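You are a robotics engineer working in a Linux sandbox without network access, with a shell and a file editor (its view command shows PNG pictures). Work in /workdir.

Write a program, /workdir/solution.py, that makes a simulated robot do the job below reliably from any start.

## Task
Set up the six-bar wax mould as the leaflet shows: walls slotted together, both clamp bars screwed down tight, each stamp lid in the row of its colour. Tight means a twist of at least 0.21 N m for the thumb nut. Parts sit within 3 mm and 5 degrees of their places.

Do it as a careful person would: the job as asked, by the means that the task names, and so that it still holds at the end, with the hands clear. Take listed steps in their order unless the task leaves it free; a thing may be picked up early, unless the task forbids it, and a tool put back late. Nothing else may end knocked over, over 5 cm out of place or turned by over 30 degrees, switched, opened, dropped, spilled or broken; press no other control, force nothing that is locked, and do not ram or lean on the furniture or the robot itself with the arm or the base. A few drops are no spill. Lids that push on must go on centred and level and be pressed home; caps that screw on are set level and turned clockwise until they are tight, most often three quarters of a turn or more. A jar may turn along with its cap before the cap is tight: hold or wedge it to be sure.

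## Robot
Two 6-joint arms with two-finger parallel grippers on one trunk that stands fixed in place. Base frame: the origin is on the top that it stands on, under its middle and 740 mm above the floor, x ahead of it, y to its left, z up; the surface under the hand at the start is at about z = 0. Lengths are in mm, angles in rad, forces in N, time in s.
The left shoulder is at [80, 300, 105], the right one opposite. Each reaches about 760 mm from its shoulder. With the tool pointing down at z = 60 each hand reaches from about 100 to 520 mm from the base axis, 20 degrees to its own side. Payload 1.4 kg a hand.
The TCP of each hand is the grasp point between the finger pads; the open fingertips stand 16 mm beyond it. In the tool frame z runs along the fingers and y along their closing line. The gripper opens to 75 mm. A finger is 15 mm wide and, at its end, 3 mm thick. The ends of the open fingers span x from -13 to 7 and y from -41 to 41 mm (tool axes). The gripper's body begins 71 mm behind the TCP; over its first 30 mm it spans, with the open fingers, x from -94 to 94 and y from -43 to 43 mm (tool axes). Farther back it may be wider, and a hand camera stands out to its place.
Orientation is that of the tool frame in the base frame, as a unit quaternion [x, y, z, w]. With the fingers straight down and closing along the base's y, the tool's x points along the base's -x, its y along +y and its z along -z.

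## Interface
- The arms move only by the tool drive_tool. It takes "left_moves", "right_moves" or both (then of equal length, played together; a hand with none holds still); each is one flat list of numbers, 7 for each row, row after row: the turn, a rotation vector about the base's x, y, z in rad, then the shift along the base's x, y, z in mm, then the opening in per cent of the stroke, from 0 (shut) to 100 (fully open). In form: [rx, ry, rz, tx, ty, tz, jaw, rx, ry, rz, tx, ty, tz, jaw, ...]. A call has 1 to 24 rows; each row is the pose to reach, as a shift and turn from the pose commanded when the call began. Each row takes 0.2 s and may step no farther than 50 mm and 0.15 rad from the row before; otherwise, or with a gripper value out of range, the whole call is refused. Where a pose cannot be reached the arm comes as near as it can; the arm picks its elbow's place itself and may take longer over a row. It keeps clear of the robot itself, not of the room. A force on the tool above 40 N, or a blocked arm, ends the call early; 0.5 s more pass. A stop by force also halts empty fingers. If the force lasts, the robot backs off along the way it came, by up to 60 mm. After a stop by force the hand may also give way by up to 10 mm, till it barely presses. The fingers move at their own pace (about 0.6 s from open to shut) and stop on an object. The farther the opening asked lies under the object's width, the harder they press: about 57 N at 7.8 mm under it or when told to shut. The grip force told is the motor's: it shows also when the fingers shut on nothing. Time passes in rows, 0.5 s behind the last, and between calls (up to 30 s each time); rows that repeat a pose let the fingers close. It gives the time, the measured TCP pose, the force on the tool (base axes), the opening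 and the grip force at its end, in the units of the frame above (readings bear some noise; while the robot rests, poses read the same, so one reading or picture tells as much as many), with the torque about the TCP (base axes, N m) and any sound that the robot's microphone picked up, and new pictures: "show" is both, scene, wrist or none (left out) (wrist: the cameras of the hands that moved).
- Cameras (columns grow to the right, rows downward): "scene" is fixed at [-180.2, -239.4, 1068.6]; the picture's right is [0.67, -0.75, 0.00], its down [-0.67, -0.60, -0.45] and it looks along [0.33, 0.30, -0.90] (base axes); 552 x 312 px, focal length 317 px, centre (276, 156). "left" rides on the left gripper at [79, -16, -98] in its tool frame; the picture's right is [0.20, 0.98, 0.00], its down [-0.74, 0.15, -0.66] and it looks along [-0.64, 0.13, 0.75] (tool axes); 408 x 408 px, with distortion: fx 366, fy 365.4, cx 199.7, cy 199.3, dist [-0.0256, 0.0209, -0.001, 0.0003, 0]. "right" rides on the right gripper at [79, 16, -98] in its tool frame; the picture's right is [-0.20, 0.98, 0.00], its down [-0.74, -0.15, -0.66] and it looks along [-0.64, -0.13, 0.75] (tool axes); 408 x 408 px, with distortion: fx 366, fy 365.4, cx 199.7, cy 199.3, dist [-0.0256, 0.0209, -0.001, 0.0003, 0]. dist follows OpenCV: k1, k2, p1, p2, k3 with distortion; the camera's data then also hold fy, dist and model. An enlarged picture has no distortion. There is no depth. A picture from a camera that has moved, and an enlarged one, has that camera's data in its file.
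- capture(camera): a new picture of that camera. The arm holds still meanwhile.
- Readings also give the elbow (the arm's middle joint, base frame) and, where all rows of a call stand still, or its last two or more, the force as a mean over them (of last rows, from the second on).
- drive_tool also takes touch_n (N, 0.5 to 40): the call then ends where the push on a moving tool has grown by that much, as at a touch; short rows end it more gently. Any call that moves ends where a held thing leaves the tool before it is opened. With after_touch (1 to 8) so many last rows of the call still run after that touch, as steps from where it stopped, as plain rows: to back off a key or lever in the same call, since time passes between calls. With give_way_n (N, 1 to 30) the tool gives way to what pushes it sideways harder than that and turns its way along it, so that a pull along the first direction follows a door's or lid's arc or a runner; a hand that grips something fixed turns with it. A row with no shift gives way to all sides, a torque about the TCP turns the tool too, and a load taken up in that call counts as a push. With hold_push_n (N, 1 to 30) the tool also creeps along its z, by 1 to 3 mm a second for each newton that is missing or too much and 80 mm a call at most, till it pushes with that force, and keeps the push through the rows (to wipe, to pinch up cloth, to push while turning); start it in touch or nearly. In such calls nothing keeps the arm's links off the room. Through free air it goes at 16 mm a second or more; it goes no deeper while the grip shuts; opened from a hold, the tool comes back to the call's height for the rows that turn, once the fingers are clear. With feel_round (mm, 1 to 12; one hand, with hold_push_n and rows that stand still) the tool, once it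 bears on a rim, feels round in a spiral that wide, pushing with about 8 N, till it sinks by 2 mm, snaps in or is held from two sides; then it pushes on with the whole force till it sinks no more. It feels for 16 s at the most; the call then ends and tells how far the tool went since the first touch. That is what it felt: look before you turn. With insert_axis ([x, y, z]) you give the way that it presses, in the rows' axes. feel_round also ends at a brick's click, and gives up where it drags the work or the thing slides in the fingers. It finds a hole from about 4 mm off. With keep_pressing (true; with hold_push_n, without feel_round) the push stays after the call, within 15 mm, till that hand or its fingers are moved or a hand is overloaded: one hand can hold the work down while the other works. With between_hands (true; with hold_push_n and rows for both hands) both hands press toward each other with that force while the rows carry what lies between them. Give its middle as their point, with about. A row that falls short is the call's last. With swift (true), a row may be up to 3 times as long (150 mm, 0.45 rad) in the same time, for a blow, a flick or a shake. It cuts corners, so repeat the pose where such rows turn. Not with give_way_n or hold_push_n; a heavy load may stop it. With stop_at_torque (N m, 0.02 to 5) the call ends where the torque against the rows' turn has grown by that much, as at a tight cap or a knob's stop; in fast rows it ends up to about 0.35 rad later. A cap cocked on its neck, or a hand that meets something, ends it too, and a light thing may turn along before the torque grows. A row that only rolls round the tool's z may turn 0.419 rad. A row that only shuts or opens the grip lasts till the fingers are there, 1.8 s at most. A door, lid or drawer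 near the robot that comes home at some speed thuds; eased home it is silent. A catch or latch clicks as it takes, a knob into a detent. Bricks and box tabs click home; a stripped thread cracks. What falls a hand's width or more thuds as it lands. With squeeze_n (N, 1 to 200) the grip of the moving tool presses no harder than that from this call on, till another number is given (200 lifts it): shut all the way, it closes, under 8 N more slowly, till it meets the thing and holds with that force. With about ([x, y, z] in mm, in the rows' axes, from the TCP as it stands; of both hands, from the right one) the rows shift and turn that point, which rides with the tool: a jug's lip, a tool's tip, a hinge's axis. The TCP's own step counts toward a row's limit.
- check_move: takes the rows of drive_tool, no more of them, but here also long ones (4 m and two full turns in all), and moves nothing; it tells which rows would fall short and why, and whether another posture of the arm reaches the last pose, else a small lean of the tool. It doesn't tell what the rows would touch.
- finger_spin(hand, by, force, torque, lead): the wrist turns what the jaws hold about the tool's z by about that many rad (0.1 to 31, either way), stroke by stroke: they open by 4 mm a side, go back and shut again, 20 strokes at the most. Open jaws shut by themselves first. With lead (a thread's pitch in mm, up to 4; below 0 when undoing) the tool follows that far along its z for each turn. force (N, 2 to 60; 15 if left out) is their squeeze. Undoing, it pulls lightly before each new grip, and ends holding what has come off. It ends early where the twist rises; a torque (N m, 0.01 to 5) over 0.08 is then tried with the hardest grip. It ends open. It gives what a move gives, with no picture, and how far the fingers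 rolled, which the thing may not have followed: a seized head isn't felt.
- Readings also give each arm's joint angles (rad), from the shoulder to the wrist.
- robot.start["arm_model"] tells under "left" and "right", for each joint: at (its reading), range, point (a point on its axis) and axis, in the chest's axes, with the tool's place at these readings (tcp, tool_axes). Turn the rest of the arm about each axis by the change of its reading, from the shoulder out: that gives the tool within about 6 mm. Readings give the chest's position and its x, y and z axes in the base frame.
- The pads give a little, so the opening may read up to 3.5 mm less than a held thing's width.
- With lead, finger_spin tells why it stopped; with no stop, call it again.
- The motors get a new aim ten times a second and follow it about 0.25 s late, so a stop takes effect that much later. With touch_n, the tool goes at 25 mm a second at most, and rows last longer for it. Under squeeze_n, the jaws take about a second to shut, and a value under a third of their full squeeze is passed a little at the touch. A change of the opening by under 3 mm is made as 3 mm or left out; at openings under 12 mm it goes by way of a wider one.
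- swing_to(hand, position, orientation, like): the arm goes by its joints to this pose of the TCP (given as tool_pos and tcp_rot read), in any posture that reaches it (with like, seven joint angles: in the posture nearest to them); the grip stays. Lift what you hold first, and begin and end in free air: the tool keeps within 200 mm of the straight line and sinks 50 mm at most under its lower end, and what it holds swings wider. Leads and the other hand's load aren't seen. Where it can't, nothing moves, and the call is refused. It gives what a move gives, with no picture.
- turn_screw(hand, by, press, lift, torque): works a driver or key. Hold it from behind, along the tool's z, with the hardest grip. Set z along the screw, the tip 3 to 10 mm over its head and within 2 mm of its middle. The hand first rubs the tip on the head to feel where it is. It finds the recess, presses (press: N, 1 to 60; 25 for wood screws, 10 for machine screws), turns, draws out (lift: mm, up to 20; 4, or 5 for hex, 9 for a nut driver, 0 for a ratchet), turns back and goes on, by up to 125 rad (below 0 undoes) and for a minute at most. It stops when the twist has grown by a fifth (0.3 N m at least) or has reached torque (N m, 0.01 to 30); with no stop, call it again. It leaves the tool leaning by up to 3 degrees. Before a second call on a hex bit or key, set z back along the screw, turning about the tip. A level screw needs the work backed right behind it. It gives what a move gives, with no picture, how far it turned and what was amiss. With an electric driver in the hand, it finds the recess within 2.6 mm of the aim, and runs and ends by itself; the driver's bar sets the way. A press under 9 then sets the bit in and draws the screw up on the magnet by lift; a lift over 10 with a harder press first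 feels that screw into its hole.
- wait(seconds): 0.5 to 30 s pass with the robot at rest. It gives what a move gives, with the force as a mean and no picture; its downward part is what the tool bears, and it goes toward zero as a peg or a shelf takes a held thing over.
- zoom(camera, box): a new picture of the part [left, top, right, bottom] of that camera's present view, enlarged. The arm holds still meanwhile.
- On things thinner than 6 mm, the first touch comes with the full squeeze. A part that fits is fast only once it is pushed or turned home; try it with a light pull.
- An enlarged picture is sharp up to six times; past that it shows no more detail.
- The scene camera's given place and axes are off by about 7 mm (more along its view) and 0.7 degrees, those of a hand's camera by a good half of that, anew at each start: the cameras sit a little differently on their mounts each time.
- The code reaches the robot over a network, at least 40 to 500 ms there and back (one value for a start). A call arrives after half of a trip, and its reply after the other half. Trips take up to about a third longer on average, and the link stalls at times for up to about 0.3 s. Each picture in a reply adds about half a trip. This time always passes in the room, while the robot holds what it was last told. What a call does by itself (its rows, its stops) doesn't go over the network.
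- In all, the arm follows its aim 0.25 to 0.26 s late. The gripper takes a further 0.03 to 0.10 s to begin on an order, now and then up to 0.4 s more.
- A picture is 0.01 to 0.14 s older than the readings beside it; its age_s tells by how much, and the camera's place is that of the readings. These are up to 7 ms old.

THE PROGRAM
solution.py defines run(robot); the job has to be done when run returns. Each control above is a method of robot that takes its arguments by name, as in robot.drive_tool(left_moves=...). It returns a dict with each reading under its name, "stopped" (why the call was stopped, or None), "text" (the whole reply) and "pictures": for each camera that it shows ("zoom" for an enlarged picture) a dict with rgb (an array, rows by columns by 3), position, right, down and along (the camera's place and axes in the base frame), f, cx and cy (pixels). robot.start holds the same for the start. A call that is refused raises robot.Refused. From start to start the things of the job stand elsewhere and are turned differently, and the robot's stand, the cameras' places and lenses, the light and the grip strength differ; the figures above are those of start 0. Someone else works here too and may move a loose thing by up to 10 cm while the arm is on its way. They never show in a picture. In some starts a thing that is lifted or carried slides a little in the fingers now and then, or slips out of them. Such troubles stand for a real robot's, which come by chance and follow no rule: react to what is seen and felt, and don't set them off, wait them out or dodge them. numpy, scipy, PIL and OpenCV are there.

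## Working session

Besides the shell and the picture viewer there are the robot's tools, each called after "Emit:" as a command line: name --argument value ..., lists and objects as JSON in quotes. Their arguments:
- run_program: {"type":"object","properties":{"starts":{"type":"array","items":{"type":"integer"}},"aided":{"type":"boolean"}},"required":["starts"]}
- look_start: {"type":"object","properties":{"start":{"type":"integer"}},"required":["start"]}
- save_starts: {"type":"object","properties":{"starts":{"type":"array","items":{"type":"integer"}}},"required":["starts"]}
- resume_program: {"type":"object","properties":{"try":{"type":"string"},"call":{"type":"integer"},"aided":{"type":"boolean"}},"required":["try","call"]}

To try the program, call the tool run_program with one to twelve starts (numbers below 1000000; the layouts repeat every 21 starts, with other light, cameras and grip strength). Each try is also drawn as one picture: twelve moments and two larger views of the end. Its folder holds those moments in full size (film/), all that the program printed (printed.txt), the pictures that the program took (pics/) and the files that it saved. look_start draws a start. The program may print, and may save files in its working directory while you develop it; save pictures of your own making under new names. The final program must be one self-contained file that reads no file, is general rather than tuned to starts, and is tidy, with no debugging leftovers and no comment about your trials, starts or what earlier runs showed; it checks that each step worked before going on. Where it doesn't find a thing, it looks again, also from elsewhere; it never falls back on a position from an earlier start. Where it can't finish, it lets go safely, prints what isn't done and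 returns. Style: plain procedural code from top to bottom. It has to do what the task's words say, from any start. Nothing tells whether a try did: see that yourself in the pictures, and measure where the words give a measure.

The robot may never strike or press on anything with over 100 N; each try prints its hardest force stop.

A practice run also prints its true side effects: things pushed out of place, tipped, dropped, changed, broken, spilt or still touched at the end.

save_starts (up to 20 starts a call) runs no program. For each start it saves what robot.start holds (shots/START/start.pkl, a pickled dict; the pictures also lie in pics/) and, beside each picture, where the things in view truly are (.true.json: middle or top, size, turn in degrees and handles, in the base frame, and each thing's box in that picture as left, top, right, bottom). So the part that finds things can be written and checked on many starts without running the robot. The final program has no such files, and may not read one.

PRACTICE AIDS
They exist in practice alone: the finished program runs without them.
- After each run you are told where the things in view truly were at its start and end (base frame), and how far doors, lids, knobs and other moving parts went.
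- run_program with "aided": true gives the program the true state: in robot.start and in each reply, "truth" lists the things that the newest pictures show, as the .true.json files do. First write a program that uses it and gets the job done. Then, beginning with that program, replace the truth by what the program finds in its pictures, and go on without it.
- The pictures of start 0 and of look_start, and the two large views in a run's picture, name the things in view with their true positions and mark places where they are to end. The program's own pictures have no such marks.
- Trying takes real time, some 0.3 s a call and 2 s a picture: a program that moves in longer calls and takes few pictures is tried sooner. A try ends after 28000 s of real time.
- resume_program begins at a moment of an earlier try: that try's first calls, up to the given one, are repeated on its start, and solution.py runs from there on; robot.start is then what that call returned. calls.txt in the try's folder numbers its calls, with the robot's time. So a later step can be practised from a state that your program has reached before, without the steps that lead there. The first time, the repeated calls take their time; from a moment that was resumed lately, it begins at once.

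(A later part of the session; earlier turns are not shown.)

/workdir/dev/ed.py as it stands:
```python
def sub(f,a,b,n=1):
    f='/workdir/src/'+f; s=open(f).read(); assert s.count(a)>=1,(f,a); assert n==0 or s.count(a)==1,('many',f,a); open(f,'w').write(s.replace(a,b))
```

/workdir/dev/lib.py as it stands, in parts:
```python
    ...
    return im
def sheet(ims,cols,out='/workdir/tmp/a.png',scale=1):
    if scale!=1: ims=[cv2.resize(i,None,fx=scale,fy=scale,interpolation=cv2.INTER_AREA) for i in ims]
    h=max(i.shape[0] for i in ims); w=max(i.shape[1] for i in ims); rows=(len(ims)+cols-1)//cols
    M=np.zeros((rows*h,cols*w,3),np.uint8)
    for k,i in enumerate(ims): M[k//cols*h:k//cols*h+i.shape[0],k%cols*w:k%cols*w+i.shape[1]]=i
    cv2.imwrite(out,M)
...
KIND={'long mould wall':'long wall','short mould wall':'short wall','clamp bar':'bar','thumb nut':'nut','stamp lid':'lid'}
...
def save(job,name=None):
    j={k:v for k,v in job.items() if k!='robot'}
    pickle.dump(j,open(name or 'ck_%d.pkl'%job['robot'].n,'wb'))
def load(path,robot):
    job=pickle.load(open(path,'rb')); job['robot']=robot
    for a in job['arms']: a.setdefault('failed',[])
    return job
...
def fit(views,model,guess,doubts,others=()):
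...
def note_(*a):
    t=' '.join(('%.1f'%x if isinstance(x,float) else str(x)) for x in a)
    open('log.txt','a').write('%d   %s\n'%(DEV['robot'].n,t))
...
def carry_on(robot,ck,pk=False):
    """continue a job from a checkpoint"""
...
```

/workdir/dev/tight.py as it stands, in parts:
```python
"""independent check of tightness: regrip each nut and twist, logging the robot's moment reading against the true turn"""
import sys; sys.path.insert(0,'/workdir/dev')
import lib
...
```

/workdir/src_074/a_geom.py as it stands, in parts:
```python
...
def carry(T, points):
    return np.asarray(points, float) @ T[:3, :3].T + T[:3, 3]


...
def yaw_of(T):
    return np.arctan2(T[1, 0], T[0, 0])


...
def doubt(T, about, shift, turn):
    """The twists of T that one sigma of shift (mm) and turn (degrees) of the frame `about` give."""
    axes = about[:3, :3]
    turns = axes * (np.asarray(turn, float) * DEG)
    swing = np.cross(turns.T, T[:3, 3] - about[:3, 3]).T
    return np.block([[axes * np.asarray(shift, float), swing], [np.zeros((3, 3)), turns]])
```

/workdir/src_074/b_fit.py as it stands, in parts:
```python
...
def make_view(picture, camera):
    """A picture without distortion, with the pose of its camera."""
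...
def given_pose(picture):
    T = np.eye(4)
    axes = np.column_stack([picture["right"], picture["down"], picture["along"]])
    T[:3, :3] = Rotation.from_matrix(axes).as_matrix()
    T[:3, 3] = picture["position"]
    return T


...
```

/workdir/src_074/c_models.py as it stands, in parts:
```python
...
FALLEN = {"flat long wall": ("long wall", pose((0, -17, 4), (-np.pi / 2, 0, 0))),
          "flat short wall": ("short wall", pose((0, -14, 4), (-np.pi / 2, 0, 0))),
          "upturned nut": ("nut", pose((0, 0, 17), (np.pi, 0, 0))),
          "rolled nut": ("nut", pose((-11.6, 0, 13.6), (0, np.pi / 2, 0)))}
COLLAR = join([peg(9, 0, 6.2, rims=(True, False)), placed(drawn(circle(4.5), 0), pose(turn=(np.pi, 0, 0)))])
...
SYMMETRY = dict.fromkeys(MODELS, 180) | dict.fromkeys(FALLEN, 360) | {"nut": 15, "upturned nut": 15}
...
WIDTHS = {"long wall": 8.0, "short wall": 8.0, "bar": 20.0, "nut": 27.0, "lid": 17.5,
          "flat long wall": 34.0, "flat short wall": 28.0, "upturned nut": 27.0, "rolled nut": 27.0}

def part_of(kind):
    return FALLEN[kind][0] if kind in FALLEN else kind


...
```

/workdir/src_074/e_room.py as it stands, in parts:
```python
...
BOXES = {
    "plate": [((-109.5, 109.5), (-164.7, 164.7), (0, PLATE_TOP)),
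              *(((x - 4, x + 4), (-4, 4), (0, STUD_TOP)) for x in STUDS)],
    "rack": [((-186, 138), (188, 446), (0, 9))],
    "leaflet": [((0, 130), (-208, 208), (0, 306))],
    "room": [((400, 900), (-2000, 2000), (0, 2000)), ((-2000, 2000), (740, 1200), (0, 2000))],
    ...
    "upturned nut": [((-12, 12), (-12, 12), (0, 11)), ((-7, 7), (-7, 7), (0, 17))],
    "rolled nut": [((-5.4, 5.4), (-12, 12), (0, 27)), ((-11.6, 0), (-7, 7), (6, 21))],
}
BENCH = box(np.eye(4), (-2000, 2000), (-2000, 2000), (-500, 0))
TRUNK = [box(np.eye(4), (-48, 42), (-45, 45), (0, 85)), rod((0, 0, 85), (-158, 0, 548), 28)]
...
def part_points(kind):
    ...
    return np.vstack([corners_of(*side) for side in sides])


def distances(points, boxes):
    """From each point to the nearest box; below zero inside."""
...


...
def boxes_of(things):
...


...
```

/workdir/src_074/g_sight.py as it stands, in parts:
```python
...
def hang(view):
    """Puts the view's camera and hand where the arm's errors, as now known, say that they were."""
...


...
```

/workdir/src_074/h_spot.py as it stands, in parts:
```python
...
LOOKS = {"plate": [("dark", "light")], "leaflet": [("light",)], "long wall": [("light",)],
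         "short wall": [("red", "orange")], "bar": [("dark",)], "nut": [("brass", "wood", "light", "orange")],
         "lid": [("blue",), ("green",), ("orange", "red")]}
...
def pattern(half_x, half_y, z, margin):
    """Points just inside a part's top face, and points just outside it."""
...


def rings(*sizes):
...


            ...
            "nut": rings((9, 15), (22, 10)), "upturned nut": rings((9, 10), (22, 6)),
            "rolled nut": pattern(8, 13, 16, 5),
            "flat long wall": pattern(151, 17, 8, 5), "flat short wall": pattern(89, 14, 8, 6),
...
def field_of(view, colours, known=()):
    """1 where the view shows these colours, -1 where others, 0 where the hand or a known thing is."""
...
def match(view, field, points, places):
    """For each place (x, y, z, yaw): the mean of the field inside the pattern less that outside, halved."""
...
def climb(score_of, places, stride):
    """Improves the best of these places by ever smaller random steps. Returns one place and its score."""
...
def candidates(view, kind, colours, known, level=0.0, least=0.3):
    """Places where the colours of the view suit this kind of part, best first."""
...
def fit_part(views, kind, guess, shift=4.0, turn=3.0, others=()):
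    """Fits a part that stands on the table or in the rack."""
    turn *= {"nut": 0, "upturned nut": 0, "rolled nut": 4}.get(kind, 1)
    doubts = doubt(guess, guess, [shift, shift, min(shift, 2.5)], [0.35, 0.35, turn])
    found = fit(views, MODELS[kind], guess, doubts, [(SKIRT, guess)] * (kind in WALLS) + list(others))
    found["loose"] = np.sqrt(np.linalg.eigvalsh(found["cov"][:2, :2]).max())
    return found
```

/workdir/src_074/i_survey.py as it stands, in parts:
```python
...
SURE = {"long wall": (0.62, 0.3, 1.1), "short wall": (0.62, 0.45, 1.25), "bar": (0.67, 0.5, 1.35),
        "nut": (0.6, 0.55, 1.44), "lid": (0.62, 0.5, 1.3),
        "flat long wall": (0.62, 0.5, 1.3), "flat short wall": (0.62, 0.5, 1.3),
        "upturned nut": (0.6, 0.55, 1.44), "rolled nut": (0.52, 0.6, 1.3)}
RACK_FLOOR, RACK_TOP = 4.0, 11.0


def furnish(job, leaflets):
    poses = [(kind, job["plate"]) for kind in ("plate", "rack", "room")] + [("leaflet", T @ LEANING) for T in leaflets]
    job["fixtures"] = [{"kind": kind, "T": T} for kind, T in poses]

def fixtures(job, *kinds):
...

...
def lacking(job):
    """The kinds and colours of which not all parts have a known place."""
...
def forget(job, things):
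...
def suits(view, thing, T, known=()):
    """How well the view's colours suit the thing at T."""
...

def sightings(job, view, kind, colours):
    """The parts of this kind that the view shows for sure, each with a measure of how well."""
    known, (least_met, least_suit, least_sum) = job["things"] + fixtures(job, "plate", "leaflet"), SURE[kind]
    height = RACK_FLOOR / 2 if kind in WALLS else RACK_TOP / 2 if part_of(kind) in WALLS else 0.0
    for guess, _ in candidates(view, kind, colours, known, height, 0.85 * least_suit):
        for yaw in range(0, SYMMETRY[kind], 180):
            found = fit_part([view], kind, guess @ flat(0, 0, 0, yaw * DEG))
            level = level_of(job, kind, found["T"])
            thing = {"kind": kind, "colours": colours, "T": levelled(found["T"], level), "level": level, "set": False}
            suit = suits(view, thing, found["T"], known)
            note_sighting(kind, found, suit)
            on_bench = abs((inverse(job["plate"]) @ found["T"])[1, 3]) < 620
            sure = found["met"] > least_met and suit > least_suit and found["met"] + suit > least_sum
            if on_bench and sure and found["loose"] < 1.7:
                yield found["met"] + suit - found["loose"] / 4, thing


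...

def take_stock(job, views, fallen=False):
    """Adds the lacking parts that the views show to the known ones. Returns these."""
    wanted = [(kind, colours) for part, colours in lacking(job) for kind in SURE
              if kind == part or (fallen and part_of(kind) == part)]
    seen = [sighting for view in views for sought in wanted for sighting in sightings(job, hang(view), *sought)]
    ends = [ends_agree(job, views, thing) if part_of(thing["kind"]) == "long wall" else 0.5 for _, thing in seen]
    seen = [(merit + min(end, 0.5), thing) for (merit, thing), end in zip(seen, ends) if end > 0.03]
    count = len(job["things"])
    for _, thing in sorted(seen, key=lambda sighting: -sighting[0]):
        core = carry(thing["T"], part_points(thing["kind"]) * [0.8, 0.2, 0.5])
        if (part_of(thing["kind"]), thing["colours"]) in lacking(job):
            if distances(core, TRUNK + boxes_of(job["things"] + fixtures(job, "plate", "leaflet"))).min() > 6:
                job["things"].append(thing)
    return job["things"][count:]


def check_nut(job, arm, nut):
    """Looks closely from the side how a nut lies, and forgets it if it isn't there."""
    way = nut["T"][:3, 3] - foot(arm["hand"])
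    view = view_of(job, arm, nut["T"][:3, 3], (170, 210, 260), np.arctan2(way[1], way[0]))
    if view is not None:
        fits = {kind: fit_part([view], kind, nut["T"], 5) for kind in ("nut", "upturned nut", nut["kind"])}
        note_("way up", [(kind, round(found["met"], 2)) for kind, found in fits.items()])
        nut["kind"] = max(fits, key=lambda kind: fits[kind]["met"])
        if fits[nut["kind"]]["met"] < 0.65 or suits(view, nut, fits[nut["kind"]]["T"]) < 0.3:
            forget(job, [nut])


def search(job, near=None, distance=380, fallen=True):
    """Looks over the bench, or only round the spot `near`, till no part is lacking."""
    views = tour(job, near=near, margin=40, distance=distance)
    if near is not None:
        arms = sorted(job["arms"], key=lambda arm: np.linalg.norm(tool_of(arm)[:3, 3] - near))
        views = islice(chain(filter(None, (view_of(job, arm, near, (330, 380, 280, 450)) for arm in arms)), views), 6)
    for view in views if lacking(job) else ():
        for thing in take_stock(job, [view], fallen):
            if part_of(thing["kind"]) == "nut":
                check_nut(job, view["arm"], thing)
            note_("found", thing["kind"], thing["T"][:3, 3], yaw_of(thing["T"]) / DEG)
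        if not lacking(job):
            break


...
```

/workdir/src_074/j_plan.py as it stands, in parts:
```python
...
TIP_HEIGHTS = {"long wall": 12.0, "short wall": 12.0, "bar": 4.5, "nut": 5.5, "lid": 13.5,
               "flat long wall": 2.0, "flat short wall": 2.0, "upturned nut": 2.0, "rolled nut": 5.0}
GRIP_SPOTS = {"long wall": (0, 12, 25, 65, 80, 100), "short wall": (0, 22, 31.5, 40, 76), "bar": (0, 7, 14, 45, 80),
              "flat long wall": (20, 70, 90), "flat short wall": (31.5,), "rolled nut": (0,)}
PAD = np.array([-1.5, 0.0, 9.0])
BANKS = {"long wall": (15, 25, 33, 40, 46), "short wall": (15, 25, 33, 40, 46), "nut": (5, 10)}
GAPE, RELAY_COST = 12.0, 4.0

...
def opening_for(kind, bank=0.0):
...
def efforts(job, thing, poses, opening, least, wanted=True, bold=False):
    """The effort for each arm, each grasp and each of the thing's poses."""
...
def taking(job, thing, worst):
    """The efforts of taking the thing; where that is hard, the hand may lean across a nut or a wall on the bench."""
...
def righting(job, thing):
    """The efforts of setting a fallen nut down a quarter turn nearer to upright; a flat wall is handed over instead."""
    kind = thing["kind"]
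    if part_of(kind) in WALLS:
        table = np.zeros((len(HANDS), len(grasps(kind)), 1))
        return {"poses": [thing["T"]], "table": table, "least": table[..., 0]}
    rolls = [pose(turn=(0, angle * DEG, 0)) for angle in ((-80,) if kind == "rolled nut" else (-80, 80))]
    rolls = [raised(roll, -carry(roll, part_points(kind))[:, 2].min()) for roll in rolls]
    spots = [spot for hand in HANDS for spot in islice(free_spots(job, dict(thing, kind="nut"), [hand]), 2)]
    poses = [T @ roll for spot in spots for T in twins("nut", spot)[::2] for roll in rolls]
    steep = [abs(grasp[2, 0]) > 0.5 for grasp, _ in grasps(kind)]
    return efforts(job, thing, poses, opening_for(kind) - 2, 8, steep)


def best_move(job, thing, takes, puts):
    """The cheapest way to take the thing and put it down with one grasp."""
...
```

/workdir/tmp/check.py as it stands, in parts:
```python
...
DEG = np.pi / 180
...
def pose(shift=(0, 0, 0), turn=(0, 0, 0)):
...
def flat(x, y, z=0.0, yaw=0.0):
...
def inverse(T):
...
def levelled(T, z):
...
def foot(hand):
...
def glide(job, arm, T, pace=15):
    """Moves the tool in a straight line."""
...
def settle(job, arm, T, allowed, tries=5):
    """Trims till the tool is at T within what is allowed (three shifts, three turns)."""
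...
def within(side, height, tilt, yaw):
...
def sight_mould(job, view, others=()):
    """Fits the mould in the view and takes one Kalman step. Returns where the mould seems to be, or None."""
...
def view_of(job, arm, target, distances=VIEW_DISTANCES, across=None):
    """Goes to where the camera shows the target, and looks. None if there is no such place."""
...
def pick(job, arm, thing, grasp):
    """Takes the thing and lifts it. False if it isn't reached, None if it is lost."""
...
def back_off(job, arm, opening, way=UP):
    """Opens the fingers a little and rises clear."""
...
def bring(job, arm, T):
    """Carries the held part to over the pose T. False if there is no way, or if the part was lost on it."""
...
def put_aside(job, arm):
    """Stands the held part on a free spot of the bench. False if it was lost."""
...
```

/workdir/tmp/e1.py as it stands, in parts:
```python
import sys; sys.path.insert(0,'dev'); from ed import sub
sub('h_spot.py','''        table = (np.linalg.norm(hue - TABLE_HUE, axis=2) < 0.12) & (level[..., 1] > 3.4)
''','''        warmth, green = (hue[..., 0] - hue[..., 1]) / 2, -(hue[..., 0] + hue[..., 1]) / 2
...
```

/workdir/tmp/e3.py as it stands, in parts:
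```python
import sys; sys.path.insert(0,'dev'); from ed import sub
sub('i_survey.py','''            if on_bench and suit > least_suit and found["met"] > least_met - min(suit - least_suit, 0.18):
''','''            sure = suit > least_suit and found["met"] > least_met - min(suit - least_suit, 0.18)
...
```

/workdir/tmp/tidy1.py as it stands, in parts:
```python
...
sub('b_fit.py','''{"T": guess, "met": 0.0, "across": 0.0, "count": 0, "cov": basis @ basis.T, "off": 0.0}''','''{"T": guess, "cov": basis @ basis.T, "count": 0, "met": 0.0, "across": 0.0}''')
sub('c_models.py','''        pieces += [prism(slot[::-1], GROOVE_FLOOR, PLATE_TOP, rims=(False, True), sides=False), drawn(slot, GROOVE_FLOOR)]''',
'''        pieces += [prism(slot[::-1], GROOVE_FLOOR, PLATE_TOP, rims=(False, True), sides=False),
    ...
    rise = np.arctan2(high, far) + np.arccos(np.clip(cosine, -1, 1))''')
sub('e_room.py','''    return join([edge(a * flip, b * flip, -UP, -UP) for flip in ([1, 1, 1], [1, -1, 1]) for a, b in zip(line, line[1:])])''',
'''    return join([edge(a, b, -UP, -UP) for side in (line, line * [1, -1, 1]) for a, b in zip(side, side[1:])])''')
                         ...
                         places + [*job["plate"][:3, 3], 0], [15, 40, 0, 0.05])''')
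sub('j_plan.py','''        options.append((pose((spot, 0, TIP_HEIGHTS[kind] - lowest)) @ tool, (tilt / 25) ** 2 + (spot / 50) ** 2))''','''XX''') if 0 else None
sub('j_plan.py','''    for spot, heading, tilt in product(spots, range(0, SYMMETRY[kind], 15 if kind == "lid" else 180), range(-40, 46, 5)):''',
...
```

```bash
cd /workdir && sed -n '/^def doubt/,/^def twins/p' src/a_geom.py | head -12; sed -n '/^def fit(/,$p' src/b_fit.py; sed -n '/^def look/,/^def /p;/^def hang/,/^def /p;/^def sight_mould/,/^def /p;/^def viewpoints/,/^def /p' src/g_sight.py; sed -n '/^def watch/,/^def /p;/^def note_move/,/^def /p;/^def save/,/^def /p' dev/lib.py; ls runs/075_start641865 | tr '\n' ' '; grep -n "^def \|^[A-Z]" src/b_fit.py | cut -c1-110
```

```text
def doubt(T, about, shift, turn):
    """The twists of T that one sigma of shift (mm) and turn (degrees) of the frame `about` give."""
    axes = about[:3, :3]
    turns = axes * (np.asarray(turn, float) * DEG)
    swing = np.cross(turns.T, T[:3, 3] - about[:3, 3]).T
    return np.block([[axes * np.asarray(shift, float), swing], [np.zeros((3, 3)), turns]])

def fit(views, model, guess, doubts, others=()):
    """The model's pose in views of one camera. Returns it with its scatter, and the share of edges that it meets:
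    of all, and of those that lie across its x or y."""
    spread, ways = np.linalg.eigh(doubts @ doubts.T + 1e-12 * np.eye(6))
    basis, z = ways * np.sqrt(np.abs(spread)), np.zeros(6)
    moves = edge_search(views[0], model, guess, list(others), 1, 10)[0] @ basis
    wide = int(np.clip(3 * np.quantile(np.linalg.norm(moves, axis=1), 0.8), 6, 70)) if len(moves) else 6
    stages = (("search", wide), ("search", max(wide // 3, 6)), ("rough", 6), ("slide", wide), ("rough", 6),
              ("near", 6), ("fine", 6))
    for stage, reach in stages:
        T = nudge(guess, basis @ z)
        used = views if stage in ("near", "fine") else views[:1]
        found = [edge_search(view, model, T, list(others), reach, 7 if stage == "search" else 5) for view in used]
        moves, place, strength = (np.vstack([part[k] for part in found]) for k in range(3))
        slides, moves = (moves[:, :3] @ T[:3, :2]) ** 2, moves @ basis
        if len(moves) < 8:
            return {"T": guess, "cov": basis @ basis.T, "count": 0, "met": 0.0, "across": 0.0}
        if stage == "search":
            z = best_guess(moves, strength, z)
        elif stage == "slide":
            z = best_slide(moves, strength, z, np.linalg.solve(basis, np.vstack([T[:3, :2], np.zeros((3, 2))])))
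        else:
            widths = {"rough": (2, 1.5, 1.2), "near": (2.5, 1.8, 1.3, 1), "fine": (1, 0.8, 0.8)}[stage]
            z, sure, weight = polish(moves, place, strength, z, widths)
    met = weight > 0.5
    return {"T": nudge(guess, basis @ z), "cov": basis @ np.linalg.inv(sure) @ basis.T, "count": len(moves),
            "met": met @ say_of(moves), "across": (met @ slides / (slides.sum(0) + 1e-9)).min()}

def hang(view):
    """Puts the view's camera and hand where the arm's errors, as now known, say that they were."""
    view["tool"] = tool_of(view["arm"], view["q"])
    view["T"] = view["tool"] @ view["arm"]["mount"]
    view["blind"] = [(hand_screen(view["opening"]), view["tool"])]
    return view


def look(job, arm):
def look(job, arm):
    note(job, job["robot"].wait(seconds=0.5))
    view = make_view(job["robot"].capture(camera=arm["hand"])["pictures"][arm["hand"]], None)
    view.update(arm=arm, q=arm["q"], opening=round(arm["opening"]))
    return hang(view)


def find_mount(job, arm):
def sight_mould(job, view, others=()):
    """Fits the mould in the view and takes one Kalman step. Returns where the mould seems to be, or None."""
    errors, plate = job["errors"], job["plate"]
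    scatter = job["scatter"] + ERROR_SCATTER / 100 ** 2
    steps = np.eye(len(errors)) * 1e-5
    effect = np.column_stack([gap(plate, plate_seen(view, errors + step)) / 1e-5 for step in steps])
    stray = doubt(plate, view["tool"], [1.0] * 3, [0.25] * 3)
    found = fit([view], job["mould"], plate, np.hstack([effect @ np.linalg.cholesky(scatter), stray]), others)
    if found["met"] < 0.7 or found["across"] < 0.45 or found["count"] < 100:
        return None
    gain = scatter @ effect.T @ np.linalg.inv(effect @ scatter @ effect.T + stray @ stray.T + 4 * found["cov"])
    believe(job, errors + gain @ gap(plate, found["T"]), scatter - gain @ effect @ scatter)
    seen = inverse(view["T"]) @ found["T"]
    return hang(view)["T"] @ seen


def viewpoints(job, arm, target, distances, across):
def viewpoints(job, arm, target, distances, across):
    """Free joint angles from which the camera shows the target: from above, or aslant along the heading `across`."""
    slopes, bearings, options = (90, 75, 60, 45), np.arange(0, 360, 30) * DEG, []
    if across is not None:
        slopes, bearings = (42, 50, 58), across + np.array([0, -15, 15, -30, 30, 150, 165, 180, 195, 210]) * DEG
    for distance, slope, bearing, roll in product(set(distances), slopes, bearings, range(-120, 121, 30)):
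        if slope < 90 or roll == 0:
            camera = pose(target) @ attitude(bearing, (90 - slope) * DEG) @ pose(turn=(0, 0, (90 + roll) * DEG))
            camera = camera @ pose((0, 0, -distance), (-0.15, 0, 0))
            q, spare = solve(arm, camera @ inverse(arm["mount"]))
            if spare > 0 and q[0] * SIDE[arm["hand"]] > -1.6:
                cost = abs(slope - slopes[0]) / 25 + abs(distance - distances[0]) / 50
                options.append((cost + 0.3 * np.abs(q - arm["q"]).sum(), q))
    boxes = obstacles(job, arm)
    for _, q in sorted(options, key=lambda option: option[0]):
        if room_at(arm, q, boxes) > 35:
            yield q


def view_of(job, arm, target, distances=VIEW_DISTANCES, across=None):
def save(job,name=None):
    j={k:v for k,v in job.items() if k!='robot'}
    pickle.dump(j,open(name or 'ck_%d.pkl'%job['robot'].n,'wb'))
def load(path,robot):
def watch(robot,pk=False): DEV.update(robot=robot,on=True,pk=pk)
def peek(job,arm,target,dist=260,slope=45,boxes=((0,0,408,408),(140,110,270,240)),name='peek',bearing=None,extra=()):
def note_move(job,m,goal):
    save(job)
    note_('MOVE',m['thing']['kind'],m['start'][:2,3].round(),'->',goal[:2,3],'relay %s'%m['end'][:2,3] if m['relay'] else '','cost %.1f'%m['cost'],m['arm']['hand'],'spot %.0f tilt %.0f bank %.0f head %.0f'%(m['grasp'][0,3],np.arcsin(-m['grasp'][2,0])/DEG,np.arcsin(m['grasp'][2,1])/DEG,(yaw_of(m['start']@m['grasp'])/DEG+180)%360),'t %.0f'%(_time.time()-DEV.setdefault('t0',_time.time())))
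def note_outcome(job,m,o):
calls.txt ck_175.pkl ck_209.pkl ck_242.pkl ck_277.pkl ck_310.pkl ck_342.pkl ck_389.pkl film film.png fits fits.txt log.txt pics printed.txt solution.py trace.txt views.pkl 4:def make_view(picture, camera):
17:def given_pose(picture):
25:def project(view, points):
30:def on_level(view, pixels, z):
38:def hidden(eye, points, bodies):
55:def in_sight(view, points, bodies, border=3):
63:def edge_points(view, model, T, others, spacing):
77:def edge_search(view, model, T, others, reach, spacing):
102:def say_of(moves):
108:def agreement(moves, strength, steps, blur):
116:def best_guess(moves, strength, start):
131:def best_slide(moves, strength, start, ways):
138:def polish(moves, place, strength, start, widths):
151:def fit(views, model, guess, doubts, others=()):
```

```bash
cd /workdir && python3 - <<'E'
import sys; sys.path.insert(0,'dev')
from ed import sub
sub('c_models.py','''          "rolled nut": ("nut", pose((-11.6, 0, 13.6), (0, np.pi / 2, 0)))}''','''          "rolled nut": ("nut", pose((-11.6, 0, 13.6), (0, np.pi / 2, 0))),
          "leaning nut": ("nut", pose((-8.75, 0, 7.1), (0, 52 * DEG, 0)))}''')
sub('c_models.py','''"upturned nut": 27.0, "rolled nut": 27.0}''','''"upturned nut": 27.0, "rolled nut": 27.0,
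          "leaning nut": 27.0}''')
sub('e_room.py','''((-11.6, 0), (-7, 7), (6, 21))],
''','''((-11.6, 0), (-7, 7), (6, 21))],
    "leaning nut": [((-3, 11), (-12, 12), (0, 21)), ((-14, 0), (-7, 7), (12, 28))],
''')
sub('h_spot.py','''"rolled nut": pattern(8, 13, 16, 5),''','''"rolled nut": pattern(8, 13, 16, 5), "leaning nut": rings((9, 14), (22, 13)),''')
sub('h_spot.py','''"rolled nut": 4}.get''','''"rolled nut": 4, "leaning nut": 4}.get''')
sub('i_survey.py','''"rolled nut": (0.52, 0.6, 1.3)}''','''"rolled nut": (0.52, 0.6, 1.3), "leaning nut": (0.52, 0.55, 1.3)}''')
sub('i_survey.py','''def sightings(job''','''def turnings(kind, T):
    """Poses to start fits from, where the colours don't tell which way round a part lies."""
    return [T @ flat(0, 0, 0, yaw * DEG) for yaw in range(0, SYMMETRY[kind], 30 if part_of(kind) == "nut" else 180)]


def sightings(job''')
sub('i_survey.py','''        for yaw in range(0, SYMMETRY[kind], 180):
            found = fit_part([view], kind, guess @ flat(0, 0, 0, yaw * DEG))
''','''        for start in turnings(kind, guess):
            found = fit_part([view], kind, start)
''')
sub('i_survey.py','''        fits = {kind: fit_part([view], kind, nut["T"], 5) for kind in ("nut", "upturned nut", nut["kind"])}
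        note_("way up", [(kind, round(found["met"], 2)) for kind, found in fits.items()])
        nut["kind"] = max(fits, key=lambda kind: fits[kind]["met"])
        if fits[nut["kind"]]["met"] < 0.65 or suits(view, nut, fits[nut["kind"]]["T"]) < 0.3:
''','''        starts = [(kind, T) for kind in SURE if part_of(kind) == "nut" for T in turnings(kind, nut["T"])]
        fits = [dict(fit_part([view], kind, T, 5), kind=kind) for kind, T in starts]
        note_("way up", {f["kind"]: round(f["met"], 2) for f in sorted(fits, key=lambda f: f["met"])})
        best = max(fits, key=lambda found: found["met"] + 0.05 * (found["kind"] == "nut"))
        nut["kind"], nut["T"] = best["kind"], levelled(best["T"], nut["level"])
        if best["met"] < 0.65 or suits(view, nut, best["T"]) < 0.3:
''')
sub('j_plan.py','''"upturned nut": 2.0, "rolled nut": 5.0}''','''"upturned nut": 2.0, "rolled nut": 5.0,
               "leaning nut": 5.0}''')
sub('j_plan.py','''"rolled nut": (0,)}''','''"rolled nut": (0,), "leaning nut": (0,)}''')
sub('j_plan.py','''GAPE, RELAY_COST''','''ROLLS = {"upturned nut": (-80, 80), "rolled nut": (-80,), "leaning nut": (-47,)}
GAPE, RELAY_COST''')
sub('j_plan.py','''for angle in ((-80,) if kind == "rolled nut" else (-80, 80))]''','''for angle in ROLLS[kind]]''')
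sub('j_plan.py','''setting a fallen nut down a quarter turn nearer to upright;''','''setting a fallen nut down upright, or nearer to it;''')
E
cat > dev/spill.py <<'E'
"""deliberate drops, to gather views of fallen parts and to practise recovery"""
import sys; sys.path.insert(0,'/workdir/dev')
import lib, pickle
from lib import *
def truth_near(job,kind,p,r=70):
    return [(x['centre'],x['yaw'],x['tilt']) for x in job['robot'].seen if lib.KIND.get(x['name'])==kind and np.linalg.norm(np.array(x['centre'][:2])-p[:2])<r]
def spill(job,kind,T,colours=None):
    """takes a part of this kind, holds it at T and opens the fingers"""
    best=None
    for thing in [t for t in job['things'] if t['kind']==kind and not t['set'] and t['level'] is not None and colours in (None,t['colours'])][:3]:
        takes=taking(job,thing,np.inf)
        puts=efforts(job,thing,[T@flat(0,0,0,a*DEG) for a in range(0,360,SYMMETRY[kind])],opening_for(kind),3)
        m=best_move(job,thing,takes,puts)
        if best is None or m['cost']<best['cost']: best=m
    if best is None or not np.isfinite(best['cost']): print('no way to spill',kind); return None
    arm,thing=best['arm'],best['thing']; thing['T']=best['start']
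    if not pick(job,arm,thing,best['grasp']): print('pick failed'); return None
    if not bring(job,arm,best['end']): print('bring failed'); put_aside(job,arm); return None
    glide(job,arm,best['end']@inverse(arm['grip']),10)
    settle(job,arm,best['end']@inverse(arm['grip']),within(3,2,2,3))
    back_off(job,arm,WIDTHS[kind]+25)
    forget(job,[thing])
    return thing
def gather(job,kind,p,name,colours=None):
    arm=job['arms'][0 if p[1]>=0 else 1]
    way=p-foot(arm['hand']); h=np.arctan2(way[1],way[0]); views=[]
    for d,across in (((330,380,280,450),None),((240,190,300),h),((240,190,300),h+1.2),((240,190,300),h-1.2),((240,280,200),None)):
        v=view_of(job,arm,p,d,across)
        if v is not None:
            sight_mould(job,v); views.append(v)
    tr=truth_near(job,kind,p,90)
    print(job['robot'].n,name,kind,'views',len(views),'truth',tr)
    pickle.dump(({k:v for k,v in job.items() if k!='robot'},views,kind,colours or LOOKS[kind][0],p,tr),open('case_%s.pkl'%name,'wb'))
    save(job)
E
cat > solution.py <<'E'
import sys; sys.path.insert(0,'/workdir/dev')
from spill import *
def run(robot):
    job,steps=carry_on(robot,'075_start641865/ck_389.pkl')
    P=job['plate']
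    gather(job,'short wall',np.array([525.,249,10]),'real')
    for name,kind,T in (('bar1','bar',P@flat(-112,-10,26,80*DEG)),('lid1','lid',P@flat(10,-172,26,20*DEG)),
                        ('nut1','nut',flat(380,-150,2,0.5)@FALLEN['leaning nut'][1]),
                        ('short1','short wall',P@flat(-20,300,30,25*DEG)@pose(turn=(25*DEG,0,0))),
                        ('lid2','lid',P@flat(-25,80,65,60*DEG))):
        t=spill(job,kind,T)
        if t is not None: gather(job,kind,T[:3,3]*[1,1,0.3],name,t['colours'])
E
python3 dev/build.py tmp/check.py; python3 -c "
import sys; sys.path.insert(0,'/workdir/dev')
import spill"
```

```text
unused: [] twice: []
2090 lines; longest 120
```

Emit:
resume_program --try "075_start641865" --call 389 --aided true

```text
start 641865: the program ran to its end; ended at 1246 s after 342 calls; force stops 1, the hardest at 40 N; side effects: none; picture: runs/076_start641865/film.png
truly, at the start (base frame, mm): long mould wall middle [376.0, 412.0, 21.0], turned 0.0 degrees; long mould wall middle [376.0, 448.0, 21.0], turned 0.0 degrees; long mould wall middle [376.0, 484.0, 21.0], turned 0.0 degrees; short mould wall middle [195.0, 479.0, 14.0], turned 90.0 degrees; short mould wall middle [524.0, 248.0, 14.0], turned -86.0 degrees; short mould wall middle [376.0, 592.0, 18.0], turned 0.0 degrees; short mould wall middle [425.0, 728.0, 14.0], turned -38.0 degrees; clamp bar middle [207.0, 194.0, 6.0], turned -92.0 degrees; clamp bar middle [254.0, 187.0, 6.0], turned -90.0 degrees; stamp lid middle [465.0, -47.0, 16.0], turned -87.0 degrees; stamp lid middle [120.0, 108.0, 16.0], turned -74.0 degrees; stamp lid middle [308.0, -273.0, 16.0], turned 102.0 degrees; stamp lid middle [71.0, -137.0, 16.0], turned -152.0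 degrees; stamp lid middle [339.0, -57.0, 16.0], turned -62.0 degrees; stamp lid middle [576.0, -173.0, 16.0], turned -131.0 degrees; thumb nut middle [417.0, -143.0, 9.0], turned 167.0 degrees
truly, at the end (base frame, mm): long mould wall middle [464.0, 200.0, 27.0], turned 90.0 degrees; long mould wall middle [401.0, 200.0, 27.0], turned -90.0 degrees; long mould wall middle [338.0, 200.0, 27.0], turned -90.0 degrees; short mould wall middle [401.0, 65.0, 30.0], turned 0.0 degrees; short mould wall middle [501.0, 227.0, 20.0], turned -76.0 degrees; short mould wall middle [401.0, 155.0, 30.0], turned 0.0 degrees; clamp bar middle [207.0, 194.0, 6.0], turned -92.0 degrees; clamp bar middle [265.0, 195.0, 6.0], turned -91.0 degrees; stamp lid middle [465.0, -47.0, 16.0], turned -87.0 degrees; stamp lid middle [411.0, 25.0, 31.0], turned -180.0 degrees; stamp lid middle [379.0, 280.0, 60.0], turned -120.0 degrees; stamp lid middle [339.0, -57.0, 16.0], turned -62.0 degrees; stamp lid middle [576.0, -173.0, 16.0], turned -131.0 degrees; leaflet middle [650.0, 113.0, 133.0], turned -89.0 degrees
404 real short wall views 5 truth [([501.0, 227.0, 20.0], -76.0, 90)]
453 bar1 bar views 5 truth [([207.0, 194.0, 6.0], -92.0, 0), ([265.0, 195.0, 6.0], -91.0, 0)]
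539 STOPPED drive_tool stopped in row 1 (left hand): the force on the tool passed its limit at 40 N (the readings are from after the 
557 lid1 lid views 5 truth [([411.0, 25.0, 31.0], -180.0, 63)]
595 nut1 nut views 5 truth [([371.0, -154.0, 9.0], -166.0, 0)]
635 short1 short wall views 5 truth [([381.0, 495.0, 15.0], -157.0, 90)]
731 lid2 lid views 5 truth [([379.0, 280.0, 60.0], -120.0, 0)]
```

```bash
cd /workdir && cat > tmp/cases.py <<'E'
import sys,glob,pickle; sys.path.insert(0,'/workdir/dev')
from lib import *
rows=[]
for f in sorted(glob.glob(f'/workdir/runs/{sys.argv[1]}*/case_*.pkl')):
    job,views,kind,colours,p,tr=pickle.load(open(f,'rb'))
    if len(sys.argv)>2 and not any(a in f for a in sys.argv[2:]): continue
    ims=[cv2.resize(v['rgb'][...,::-1].copy(),(272,272)) for v in views]
    cv2.putText(ims[0],f.split('case_')[1][:-4],(3,14),0,0.5,(0,255,255),1)
    rows.append(np.hstack(ims+[0*ims[0]]*(5-len(ims))))
cv2.imwrite('/workdir/tmp/a.png',np.vstack(rows))
E
python3 tmp/cases.py 076 real lid1 lid2 short1
cat > tmp/lean.py <<'E'
import sys,json; sys.path.insert(0,'/workdir/dev')
from lib import *
from PIL import Image
R='/workdir/runs/074_start641865/pics/'
for n in '1002_left 1005_left 1010_right 1013_right 1016_right 1019_right 1034_right 1037_right 1043_right'.split():
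    d=json.load(open(R+n+'.json')); d['rgb']=np.array(Image.open(R+n+'.png').convert('RGB'))
    v=make_view(d,given_pose(d)); v['blind']=[]
    c=[g for g in candidates(v,'leaning nut',LOOKS['nut'][0],[],0,0.3) if np.linalg.norm(g[0][:2,3]-(406,-145))<45]
    if not c: print(n,'no candidate'); continue
    g,s=c[0]; out={}
    for kind in ('nut','upturned nut','rolled nut','leaning nut'):
        f=max((fit_part([v],kind,T,5) for T in turnings(kind,g)),key=lambda f:f['met']); out[kind]=f
    T=out['leaning nut']['T']; fr=fit([v],MODELS['leaning nut'],T,doubt(T,T,[2,2,8],[4,8,4]))
    ax=(fr['T']@FALLEN['leaning nut'][1])[:3,2]
    print(n,'suit %.2f'%s,{k[:4]:round(f['met'],2) for k,f in out.items()},'yaw %.0f loose %.1f'%(yaw_of(T)/DEG,out['leaning nut']['loose']),'free met %.2f tilt %.0f'%(fr['met'],np.arccos(ax[2])/DEG))
E
python3 tmp/lean.py
```

```text
1002_left suit 1.00 {'nut': np.float64(0.61), 'uptu': np.float64(0.63), 'roll': np.float64(0.73), 'lean': np.float64(1.0)} yaw 177 loose 0.7 free met 1.00 tilt 53
1005_left suit 0.90 {'nut': np.float64(0.58), 'uptu': np.float64(0.55), 'roll': np.float64(0.67), 'lean': np.float64(0.88)} yaw -178 loose 1.0 free met 0.89 tilt 54
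1010_right suit 1.00 {'nut': np.float64(0.81), 'uptu': np.float64(0.58), 'roll': np.float64(0.77), 'lean': np.float64(0.96)} yaw 176 loose 0.3 free met 0.94 tilt 54
1013_right suit 0.90 {'nut': np.float64(0.56), 'uptu': np.float64(0.54), 'roll': np.float64(0.72), 'lean': np.float64(0.94)} yaw 179 loose 1.2 free met 0.93 tilt 53
1016_right suit 1.00 {'nut': np.float64(0.83), 'uptu': np.float64(0.73), 'roll': np.float64(0.72), 'lean': np.float64(0.95)} yaw -177 loose 0.7 free met 0.97 tilt 53
1019_right suit 0.80 {'nut': np.float64(0.62), 'uptu': np.float64(0.6), 'roll': np.float64(0.68), 'lean': np.float64(1.0)} yaw 166 loose 1.1 free met 1.00 tilt 52
1034_right suit 1.00 {'nut': np.float64(0.74), 'uptu': np.float64(0.6), 'roll': np.float64(0.64), 'lean': np.float64(0.9)} yaw 171 loose 0.7 free met 0.90 tilt 52
1037_right suit 1.00 {'nut': np.float64(0.31), 'uptu': np.float64(0.34), 'roll': np.float64(0.51), 'lean': np.float64(0.92)} yaw -179 loose 1.0 free met 0.98 tilt 55
1043_right suit 0.80 {'nut': np.float64(0.57), 'uptu': np.float64(0.41), 'roll': np.float64(0.67), 'lean': np.float64(1.0)} yaw -177 loose 1.1 free met 1.00 tilt 52
```

View /workdir/tmp/a.png

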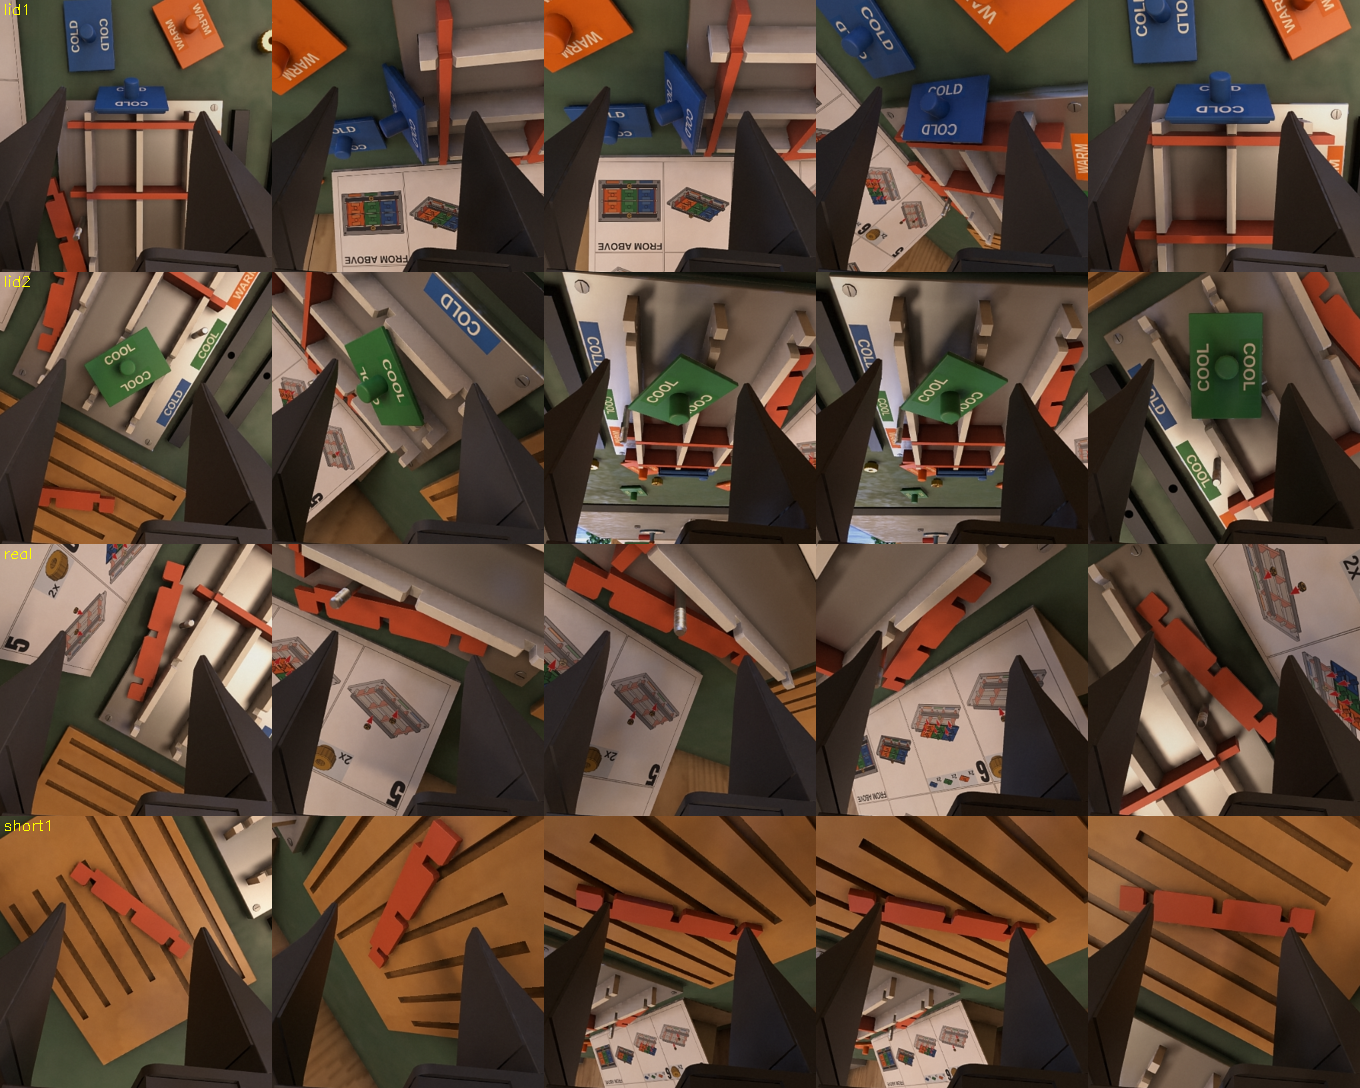

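```bash
cd /workdir && python3 - <<'E'
import sys; sys.path.insert(0,'dev')
from ed import sub
sub('i_survey.py','''def search(job, near=None''','''def askew_sightings(job, views, kind, colours):
    """Like sightings, for a part that may lie on others, at any height and slope. All the views must agree."""
    alike, mould = [thing for thing in job["things"] if thing["colours"] == colours], [(job["mould"], job["plate"])]
    fields = [(view, field_of(hang(view), colours, alike)) for view in views]
    guesses = [guess for guess, _ in islice(candidates(views[0], kind, colours, alike, 20, 0.25), 3)]
    slopes = [pose(turn=np.multiply(slope, DEG)) for slope in SLOPES[part_of(kind)]]
    for start, slope in product([start for guess in guesses for start in turnings(kind, guess)], slopes):
        points = [carry(slope, side) for side in PATTERNS[kind]]
        place, suit = climb(lambda tried: np.mean([match(view, field, points, tried) for view, field in fields], 0),
                            np.tile([*start[:3, 3], yaw_of(start)], (40, 1)), [20, 20, 20, 0.15])
        T, mets = flat(*place) @ slope, []
        for view, spread in zip(views * 2, (4, 2, 1, 0.5)) if suit > 0.35 else ():
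            found = fit([view], MODELS[kind], T, doubt(T, T, [spread] * 3, np.multiply((3, 1.5, 1), spread)), mould)
            T, mets = found["T"], mets + [found["met"] * (found["count"] >= 14)]
        note_askew(kind, slope, place, suit, T, mets)
        if mets and min(mets[2:]) > 0.7 and T[2, 2] > 0.3:
            yield np.mean(mets[2:]) + suit / 2, {"kind": kind, "colours": colours, "T": T, "level": None, "set": False}


def search_askew(job, spot):
    """Looks twice at the spot for a lacking part that has fallen onto others."""
    arm = job["arms"][0 if spot[1] >= 0 else 1]
    way = spot - foot(arm["hand"])
    views = [view_of(job, arm, spot, (300, 250, 360), across) for across in (None, np.arctan2(way[1], way[0]))]
    if all(views):
        for view in views:
            sight_mould(job, view)
        wanted = [(kind, colours) for part, colours in lacking(job) for kind in SURE if part_of(kind) == part]
        enlist(job, [sighting for sought in wanted for sighting in askew_sightings(job, views, *sought)], 0.5)


def search(job, near=None''')
sub('i_survey.py','''def take_stock(job, views, fallen=False):''','''def enlist(job, seen, room):
    """Adds the best sightings of lacking parts that lie this far clear of all else to the known parts. Returns them."""
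    count = len(job["things"])
    for _, thing in sorted(seen, key=lambda sighting: -sighting[0]):
        core = carry(thing["T"], part_points(thing["kind"]) * [0.8, 0.2, 0.5])
        if (part_of(thing["kind"]), thing["colours"]) in lacking(job):
            if distances(core, TRUNK + boxes_of(job["things"] + fixtures(job, "plate", "leaflet"))).min() > room:
                job["things"].append(thing)
    return job["things"][count:]


def take_stock(job, views, fallen=False):''')
sub('i_survey.py','''    seen = [(merit + min(end, 0.5), thing) for (merit, thing), end in zip(seen, ends) if end > 0.03]
    count = len(job["things"])
    for _, thing in sorted(seen, key=lambda sighting: -sighting[0]):
        core = carry(thing["T"], part_points(thing["kind"]) * [0.8, 0.2, 0.5])
        if (part_of(thing["kind"]), thing["colours"]) in lacking(job):
            if distances(core, TRUNK + boxes_of(job["things"] + fixtures(job, "plate", "leaflet"))).min() > 6:
                job["things"].append(thing)
    return job["things"][count:]
''','''    return enlist(job, [(merit + min(end, 0.5), thing) for (merit, thing), end in zip(seen, ends) if end > 0.03], 6)
''')
sub('i_survey.py','''RACK_FLOOR, RACK_TOP = 4.0, 11.0
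''','''RACK_FLOOR, RACK_TOP = 4.0, 11.0

# The turns in degrees from which a part that lies on others is fitted.
SLOPES = dict.fromkeys((*WALLS, "bar"), [(x, y, 0) for x in (0, -25, 25) for y in (0, -8, 8)])
SLOPES |= {"nut": [(0, 0, 0)], "lid": [(x, y, 0) for x in (0, -25, 25, -55, 55) for y in (0, -25, 25)]}
''')
E
cat >> dev/lib.py <<'E'
def note_askew(kind,slope,place,suit,T,mets):
    if DEV.get('askew') is not None: DEV['askew'].append((kind,suit,T,mets))
E
sed -n '/^def distances/,/^def /p' src/e_room.py
cat > tmp/ask.py <<'E'
import sys,glob,pickle,time; sys.path.insert(0,'/workdir/dev')
import lib
from lib import *
for f in sorted(glob.glob(f'/workdir/runs/{sys.argv[1]}*/case_*.pkl')):
    if len(sys.argv)>2 and not any(a in f for a in sys.argv[2:]): continue
    job,views,kind,colours,p,tr=pickle.load(open(f,'rb'))
    print(f.split('case_')[1][:-4],tr)
    for pair in ((0,1),(4,3),(0,2)):
        if max(pair)>=len(views): continue
        t0=time.time(); lib.DEV['askew']=[]
        seen=[s for k in SURE if part_of(k)==kind for s in askew_sightings(job,[views[i] for i in pair],k,colours)]
        seen.sort(key=lambda s:-s[0])
        def show(k,T):
            P=T@FALLEN[k][1] if k in FALLEN else T
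            h=max(b[2][1] for b in BOXES[kind])/2
            return '%s %s yaw %.0f tilt %.0f'%(k,carry(P,(0,0,h)).round(),yaw_of(T)/DEG,np.arccos(min(P[2,2],1))/DEG)
        A=sorted([a for a in lib.DEV['askew'] if a[3]],key=lambda a:-min(a[3][2:]))
        j=dict(job,things=list(job['things'])); got=enlist(j,seen,0.5)
        print('  ',pair,'%.0fs'%(time.time()-t0),len(seen),[show(t['kind'],t['T']) for t in got],'| best',A and (show(A[0][0],A[0][2]),round(A[0][1],2),np.round(A[0][3],2).tolist()))
E
python3 tmp/ask.py 076 2>&1 | sed 's/np.float64//g'
```

```text
def distances(points, boxes):
    """From each point to the nearest box; below zero inside."""
    frames, halves = np.array([T for T, _ in boxes]), np.array([half for _, half in boxes])
    beyond = np.abs((points - frames[:, None, :3, 3]) @ frames[:, :3, :3]) - halves[:, None]
    return (np.linalg.norm(np.maximum(beyond, 0), axis=2) + np.minimum(beyond.max(2), 0)).min(0)


def body_of(arm, q):
bar1 [([207.0, 194.0, 6.0], -92.0, 0), ([265.0, 195.0, 6.0], -91.0, 0)]
   (0, 1) 5s 9 ['bar [266. 195.   6.] yaw 89 tilt 2'] | best ('bar [266. 195.   5.] yaw 89 tilt 2', np.float32(0.63), [1.0, 1.0, 0.99, 1.0])
   (4, 3) 3s 1 ['bar [268. 257.  20.] yaw 89 tilt 46'] | best ('bar [268. 257.  20.] yaw 89 tilt 46', np.float32(0.39), [0.8, 0.69, 0.87, 0.87])
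   (0, 2) 5s 6 ['bar [265. 196.   6.] yaw 89 tilt 1'] | best ('bar [265. 196.   6.] yaw 89 tilt 2', np.float32(0.54), [1.0, 0.79, 1.0, 0.78])
lid1 [([411.0, 25.0, 31.0], -180.0, 63)]
   (0, 1) 4s 1 ['lid [411.  24.  32.] yaw 0 tilt 63'] | best ('lid [411.  24.  32.] yaw 0 tilt 63', np.float32(0.79), [0.89, 0.76, 0.88, 0.76])
   (4, 3) 4s 3 ['lid [413.  25.  32.] yaw 0 tilt 62'] | best ('lid [413.  25.  32.] yaw 0 tilt 62', np.float32(0.57), [0.81, 0.85, 0.78, 0.84])
   (0, 2) 4s 0 [] | best ('lid [410.  26.  32.] yaw -1 tilt 63', np.float32(0.83), [0.83, 0.8, 0.87, 0.68])
lid2 [([379.0, 280.0, 60.0], -120.0, 0)]
   (0, 1) 5s 5 [] | best ('lid [379. 281.  60.] yaw 60 tilt 0', np.float32(0.75), [0.94, 0.99, 0.96, 0.98])
   (4, 3) 12s 16 [] | best ('lid [378. 279.  60.] yaw 60 tilt 1', np.float32(0.61), [0.85, 0.93, 0.99, 0.94])
   (0, 2) 5s 7 [] | best ('lid [378. 280.  60.] yaw 60 tilt 1', np.float32(0.45), [0.84, 0.96, 0.95, 0.96])
nut1 [([371.0, -154.0, 9.0], -166.0, 0)]
   (0, 1) 16s 1 ['nut [ 371. -154.    6.] yaw -65 tilt 1'] | best ('nut [ 371. -154.    6.] yaw -65 tilt 1', np.float32(1.0), [1.0, 0.93, 1.0, 0.95])
   (4, 3) 18s 1 ['nut [ 371. -153.    7.] yaw -40 tilt 1'] | best ('nut [ 371. -153.    7.] yaw -40 tilt 1', np.float32(1.0), [0.94, 0.93, 0.92, 0.98])
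   (0, 2) 17s 1 ['nut [ 369. -154.    8.] yaw -51 tilt 1'] | best ('nut [ 369. -154.    8.] yaw -51 tilt 1', np.float32(1.0), [1.0, 0.93, 1.0, 0.94])
real [([501.0, 227.0, 20.0], -76.0, 90)]
   (0, 1) 21s 18 [] | best ('short wall [501. 227.  19.] yaw -76 tilt 90', np.float32(0.6), [0.97, 0.99, 0.97, 0.99])
   (4, 3) 11s 9 [] | best ('short wall [502. 229.  19.] yaw -76 tilt 89', np.float32(0.46), [0.94, 0.97, 0.97, 0.96])
   (0, 2) 22s 18 [] | best ('flat short wall [502. 227.  20.] yaw 104 tilt 90', np.float32(0.79), [0.96, 0.96, 0.97, 0.98])
short1 [([381.0, 495.0, 15.0], -157.0, 90)]
   (0, 1) 11s 9 ['flat short wall [380. 498.  17.] yaw -157 tilt 92'] | best ('flat short wall [380. 498.  17.] yaw -157 tilt 91', np.float32(0.89), [0.96, 0.96, 0.96, 0.95])
   (4, 3) 13s 10 ['flat short wall [381. 496.  17.] yaw -157 tilt 91', 'short wall [351. 408.  -3.] yaw 1 tilt 15'] | best ('flat short wall [381. 496.  17.] yaw -158 tilt 91', np.float32(0.68), [0.97, 0.96, 0.97, 0.97])
   (0, 2) 11s 9 ['flat short wall [382. 497.  18.] yaw -157 tilt 91'] | best ('flat short wall [382. 497.  18.] yaw -157 tilt 91', np.float32(0.76), [0.95, 0.96, 0.95, 0.96])
```

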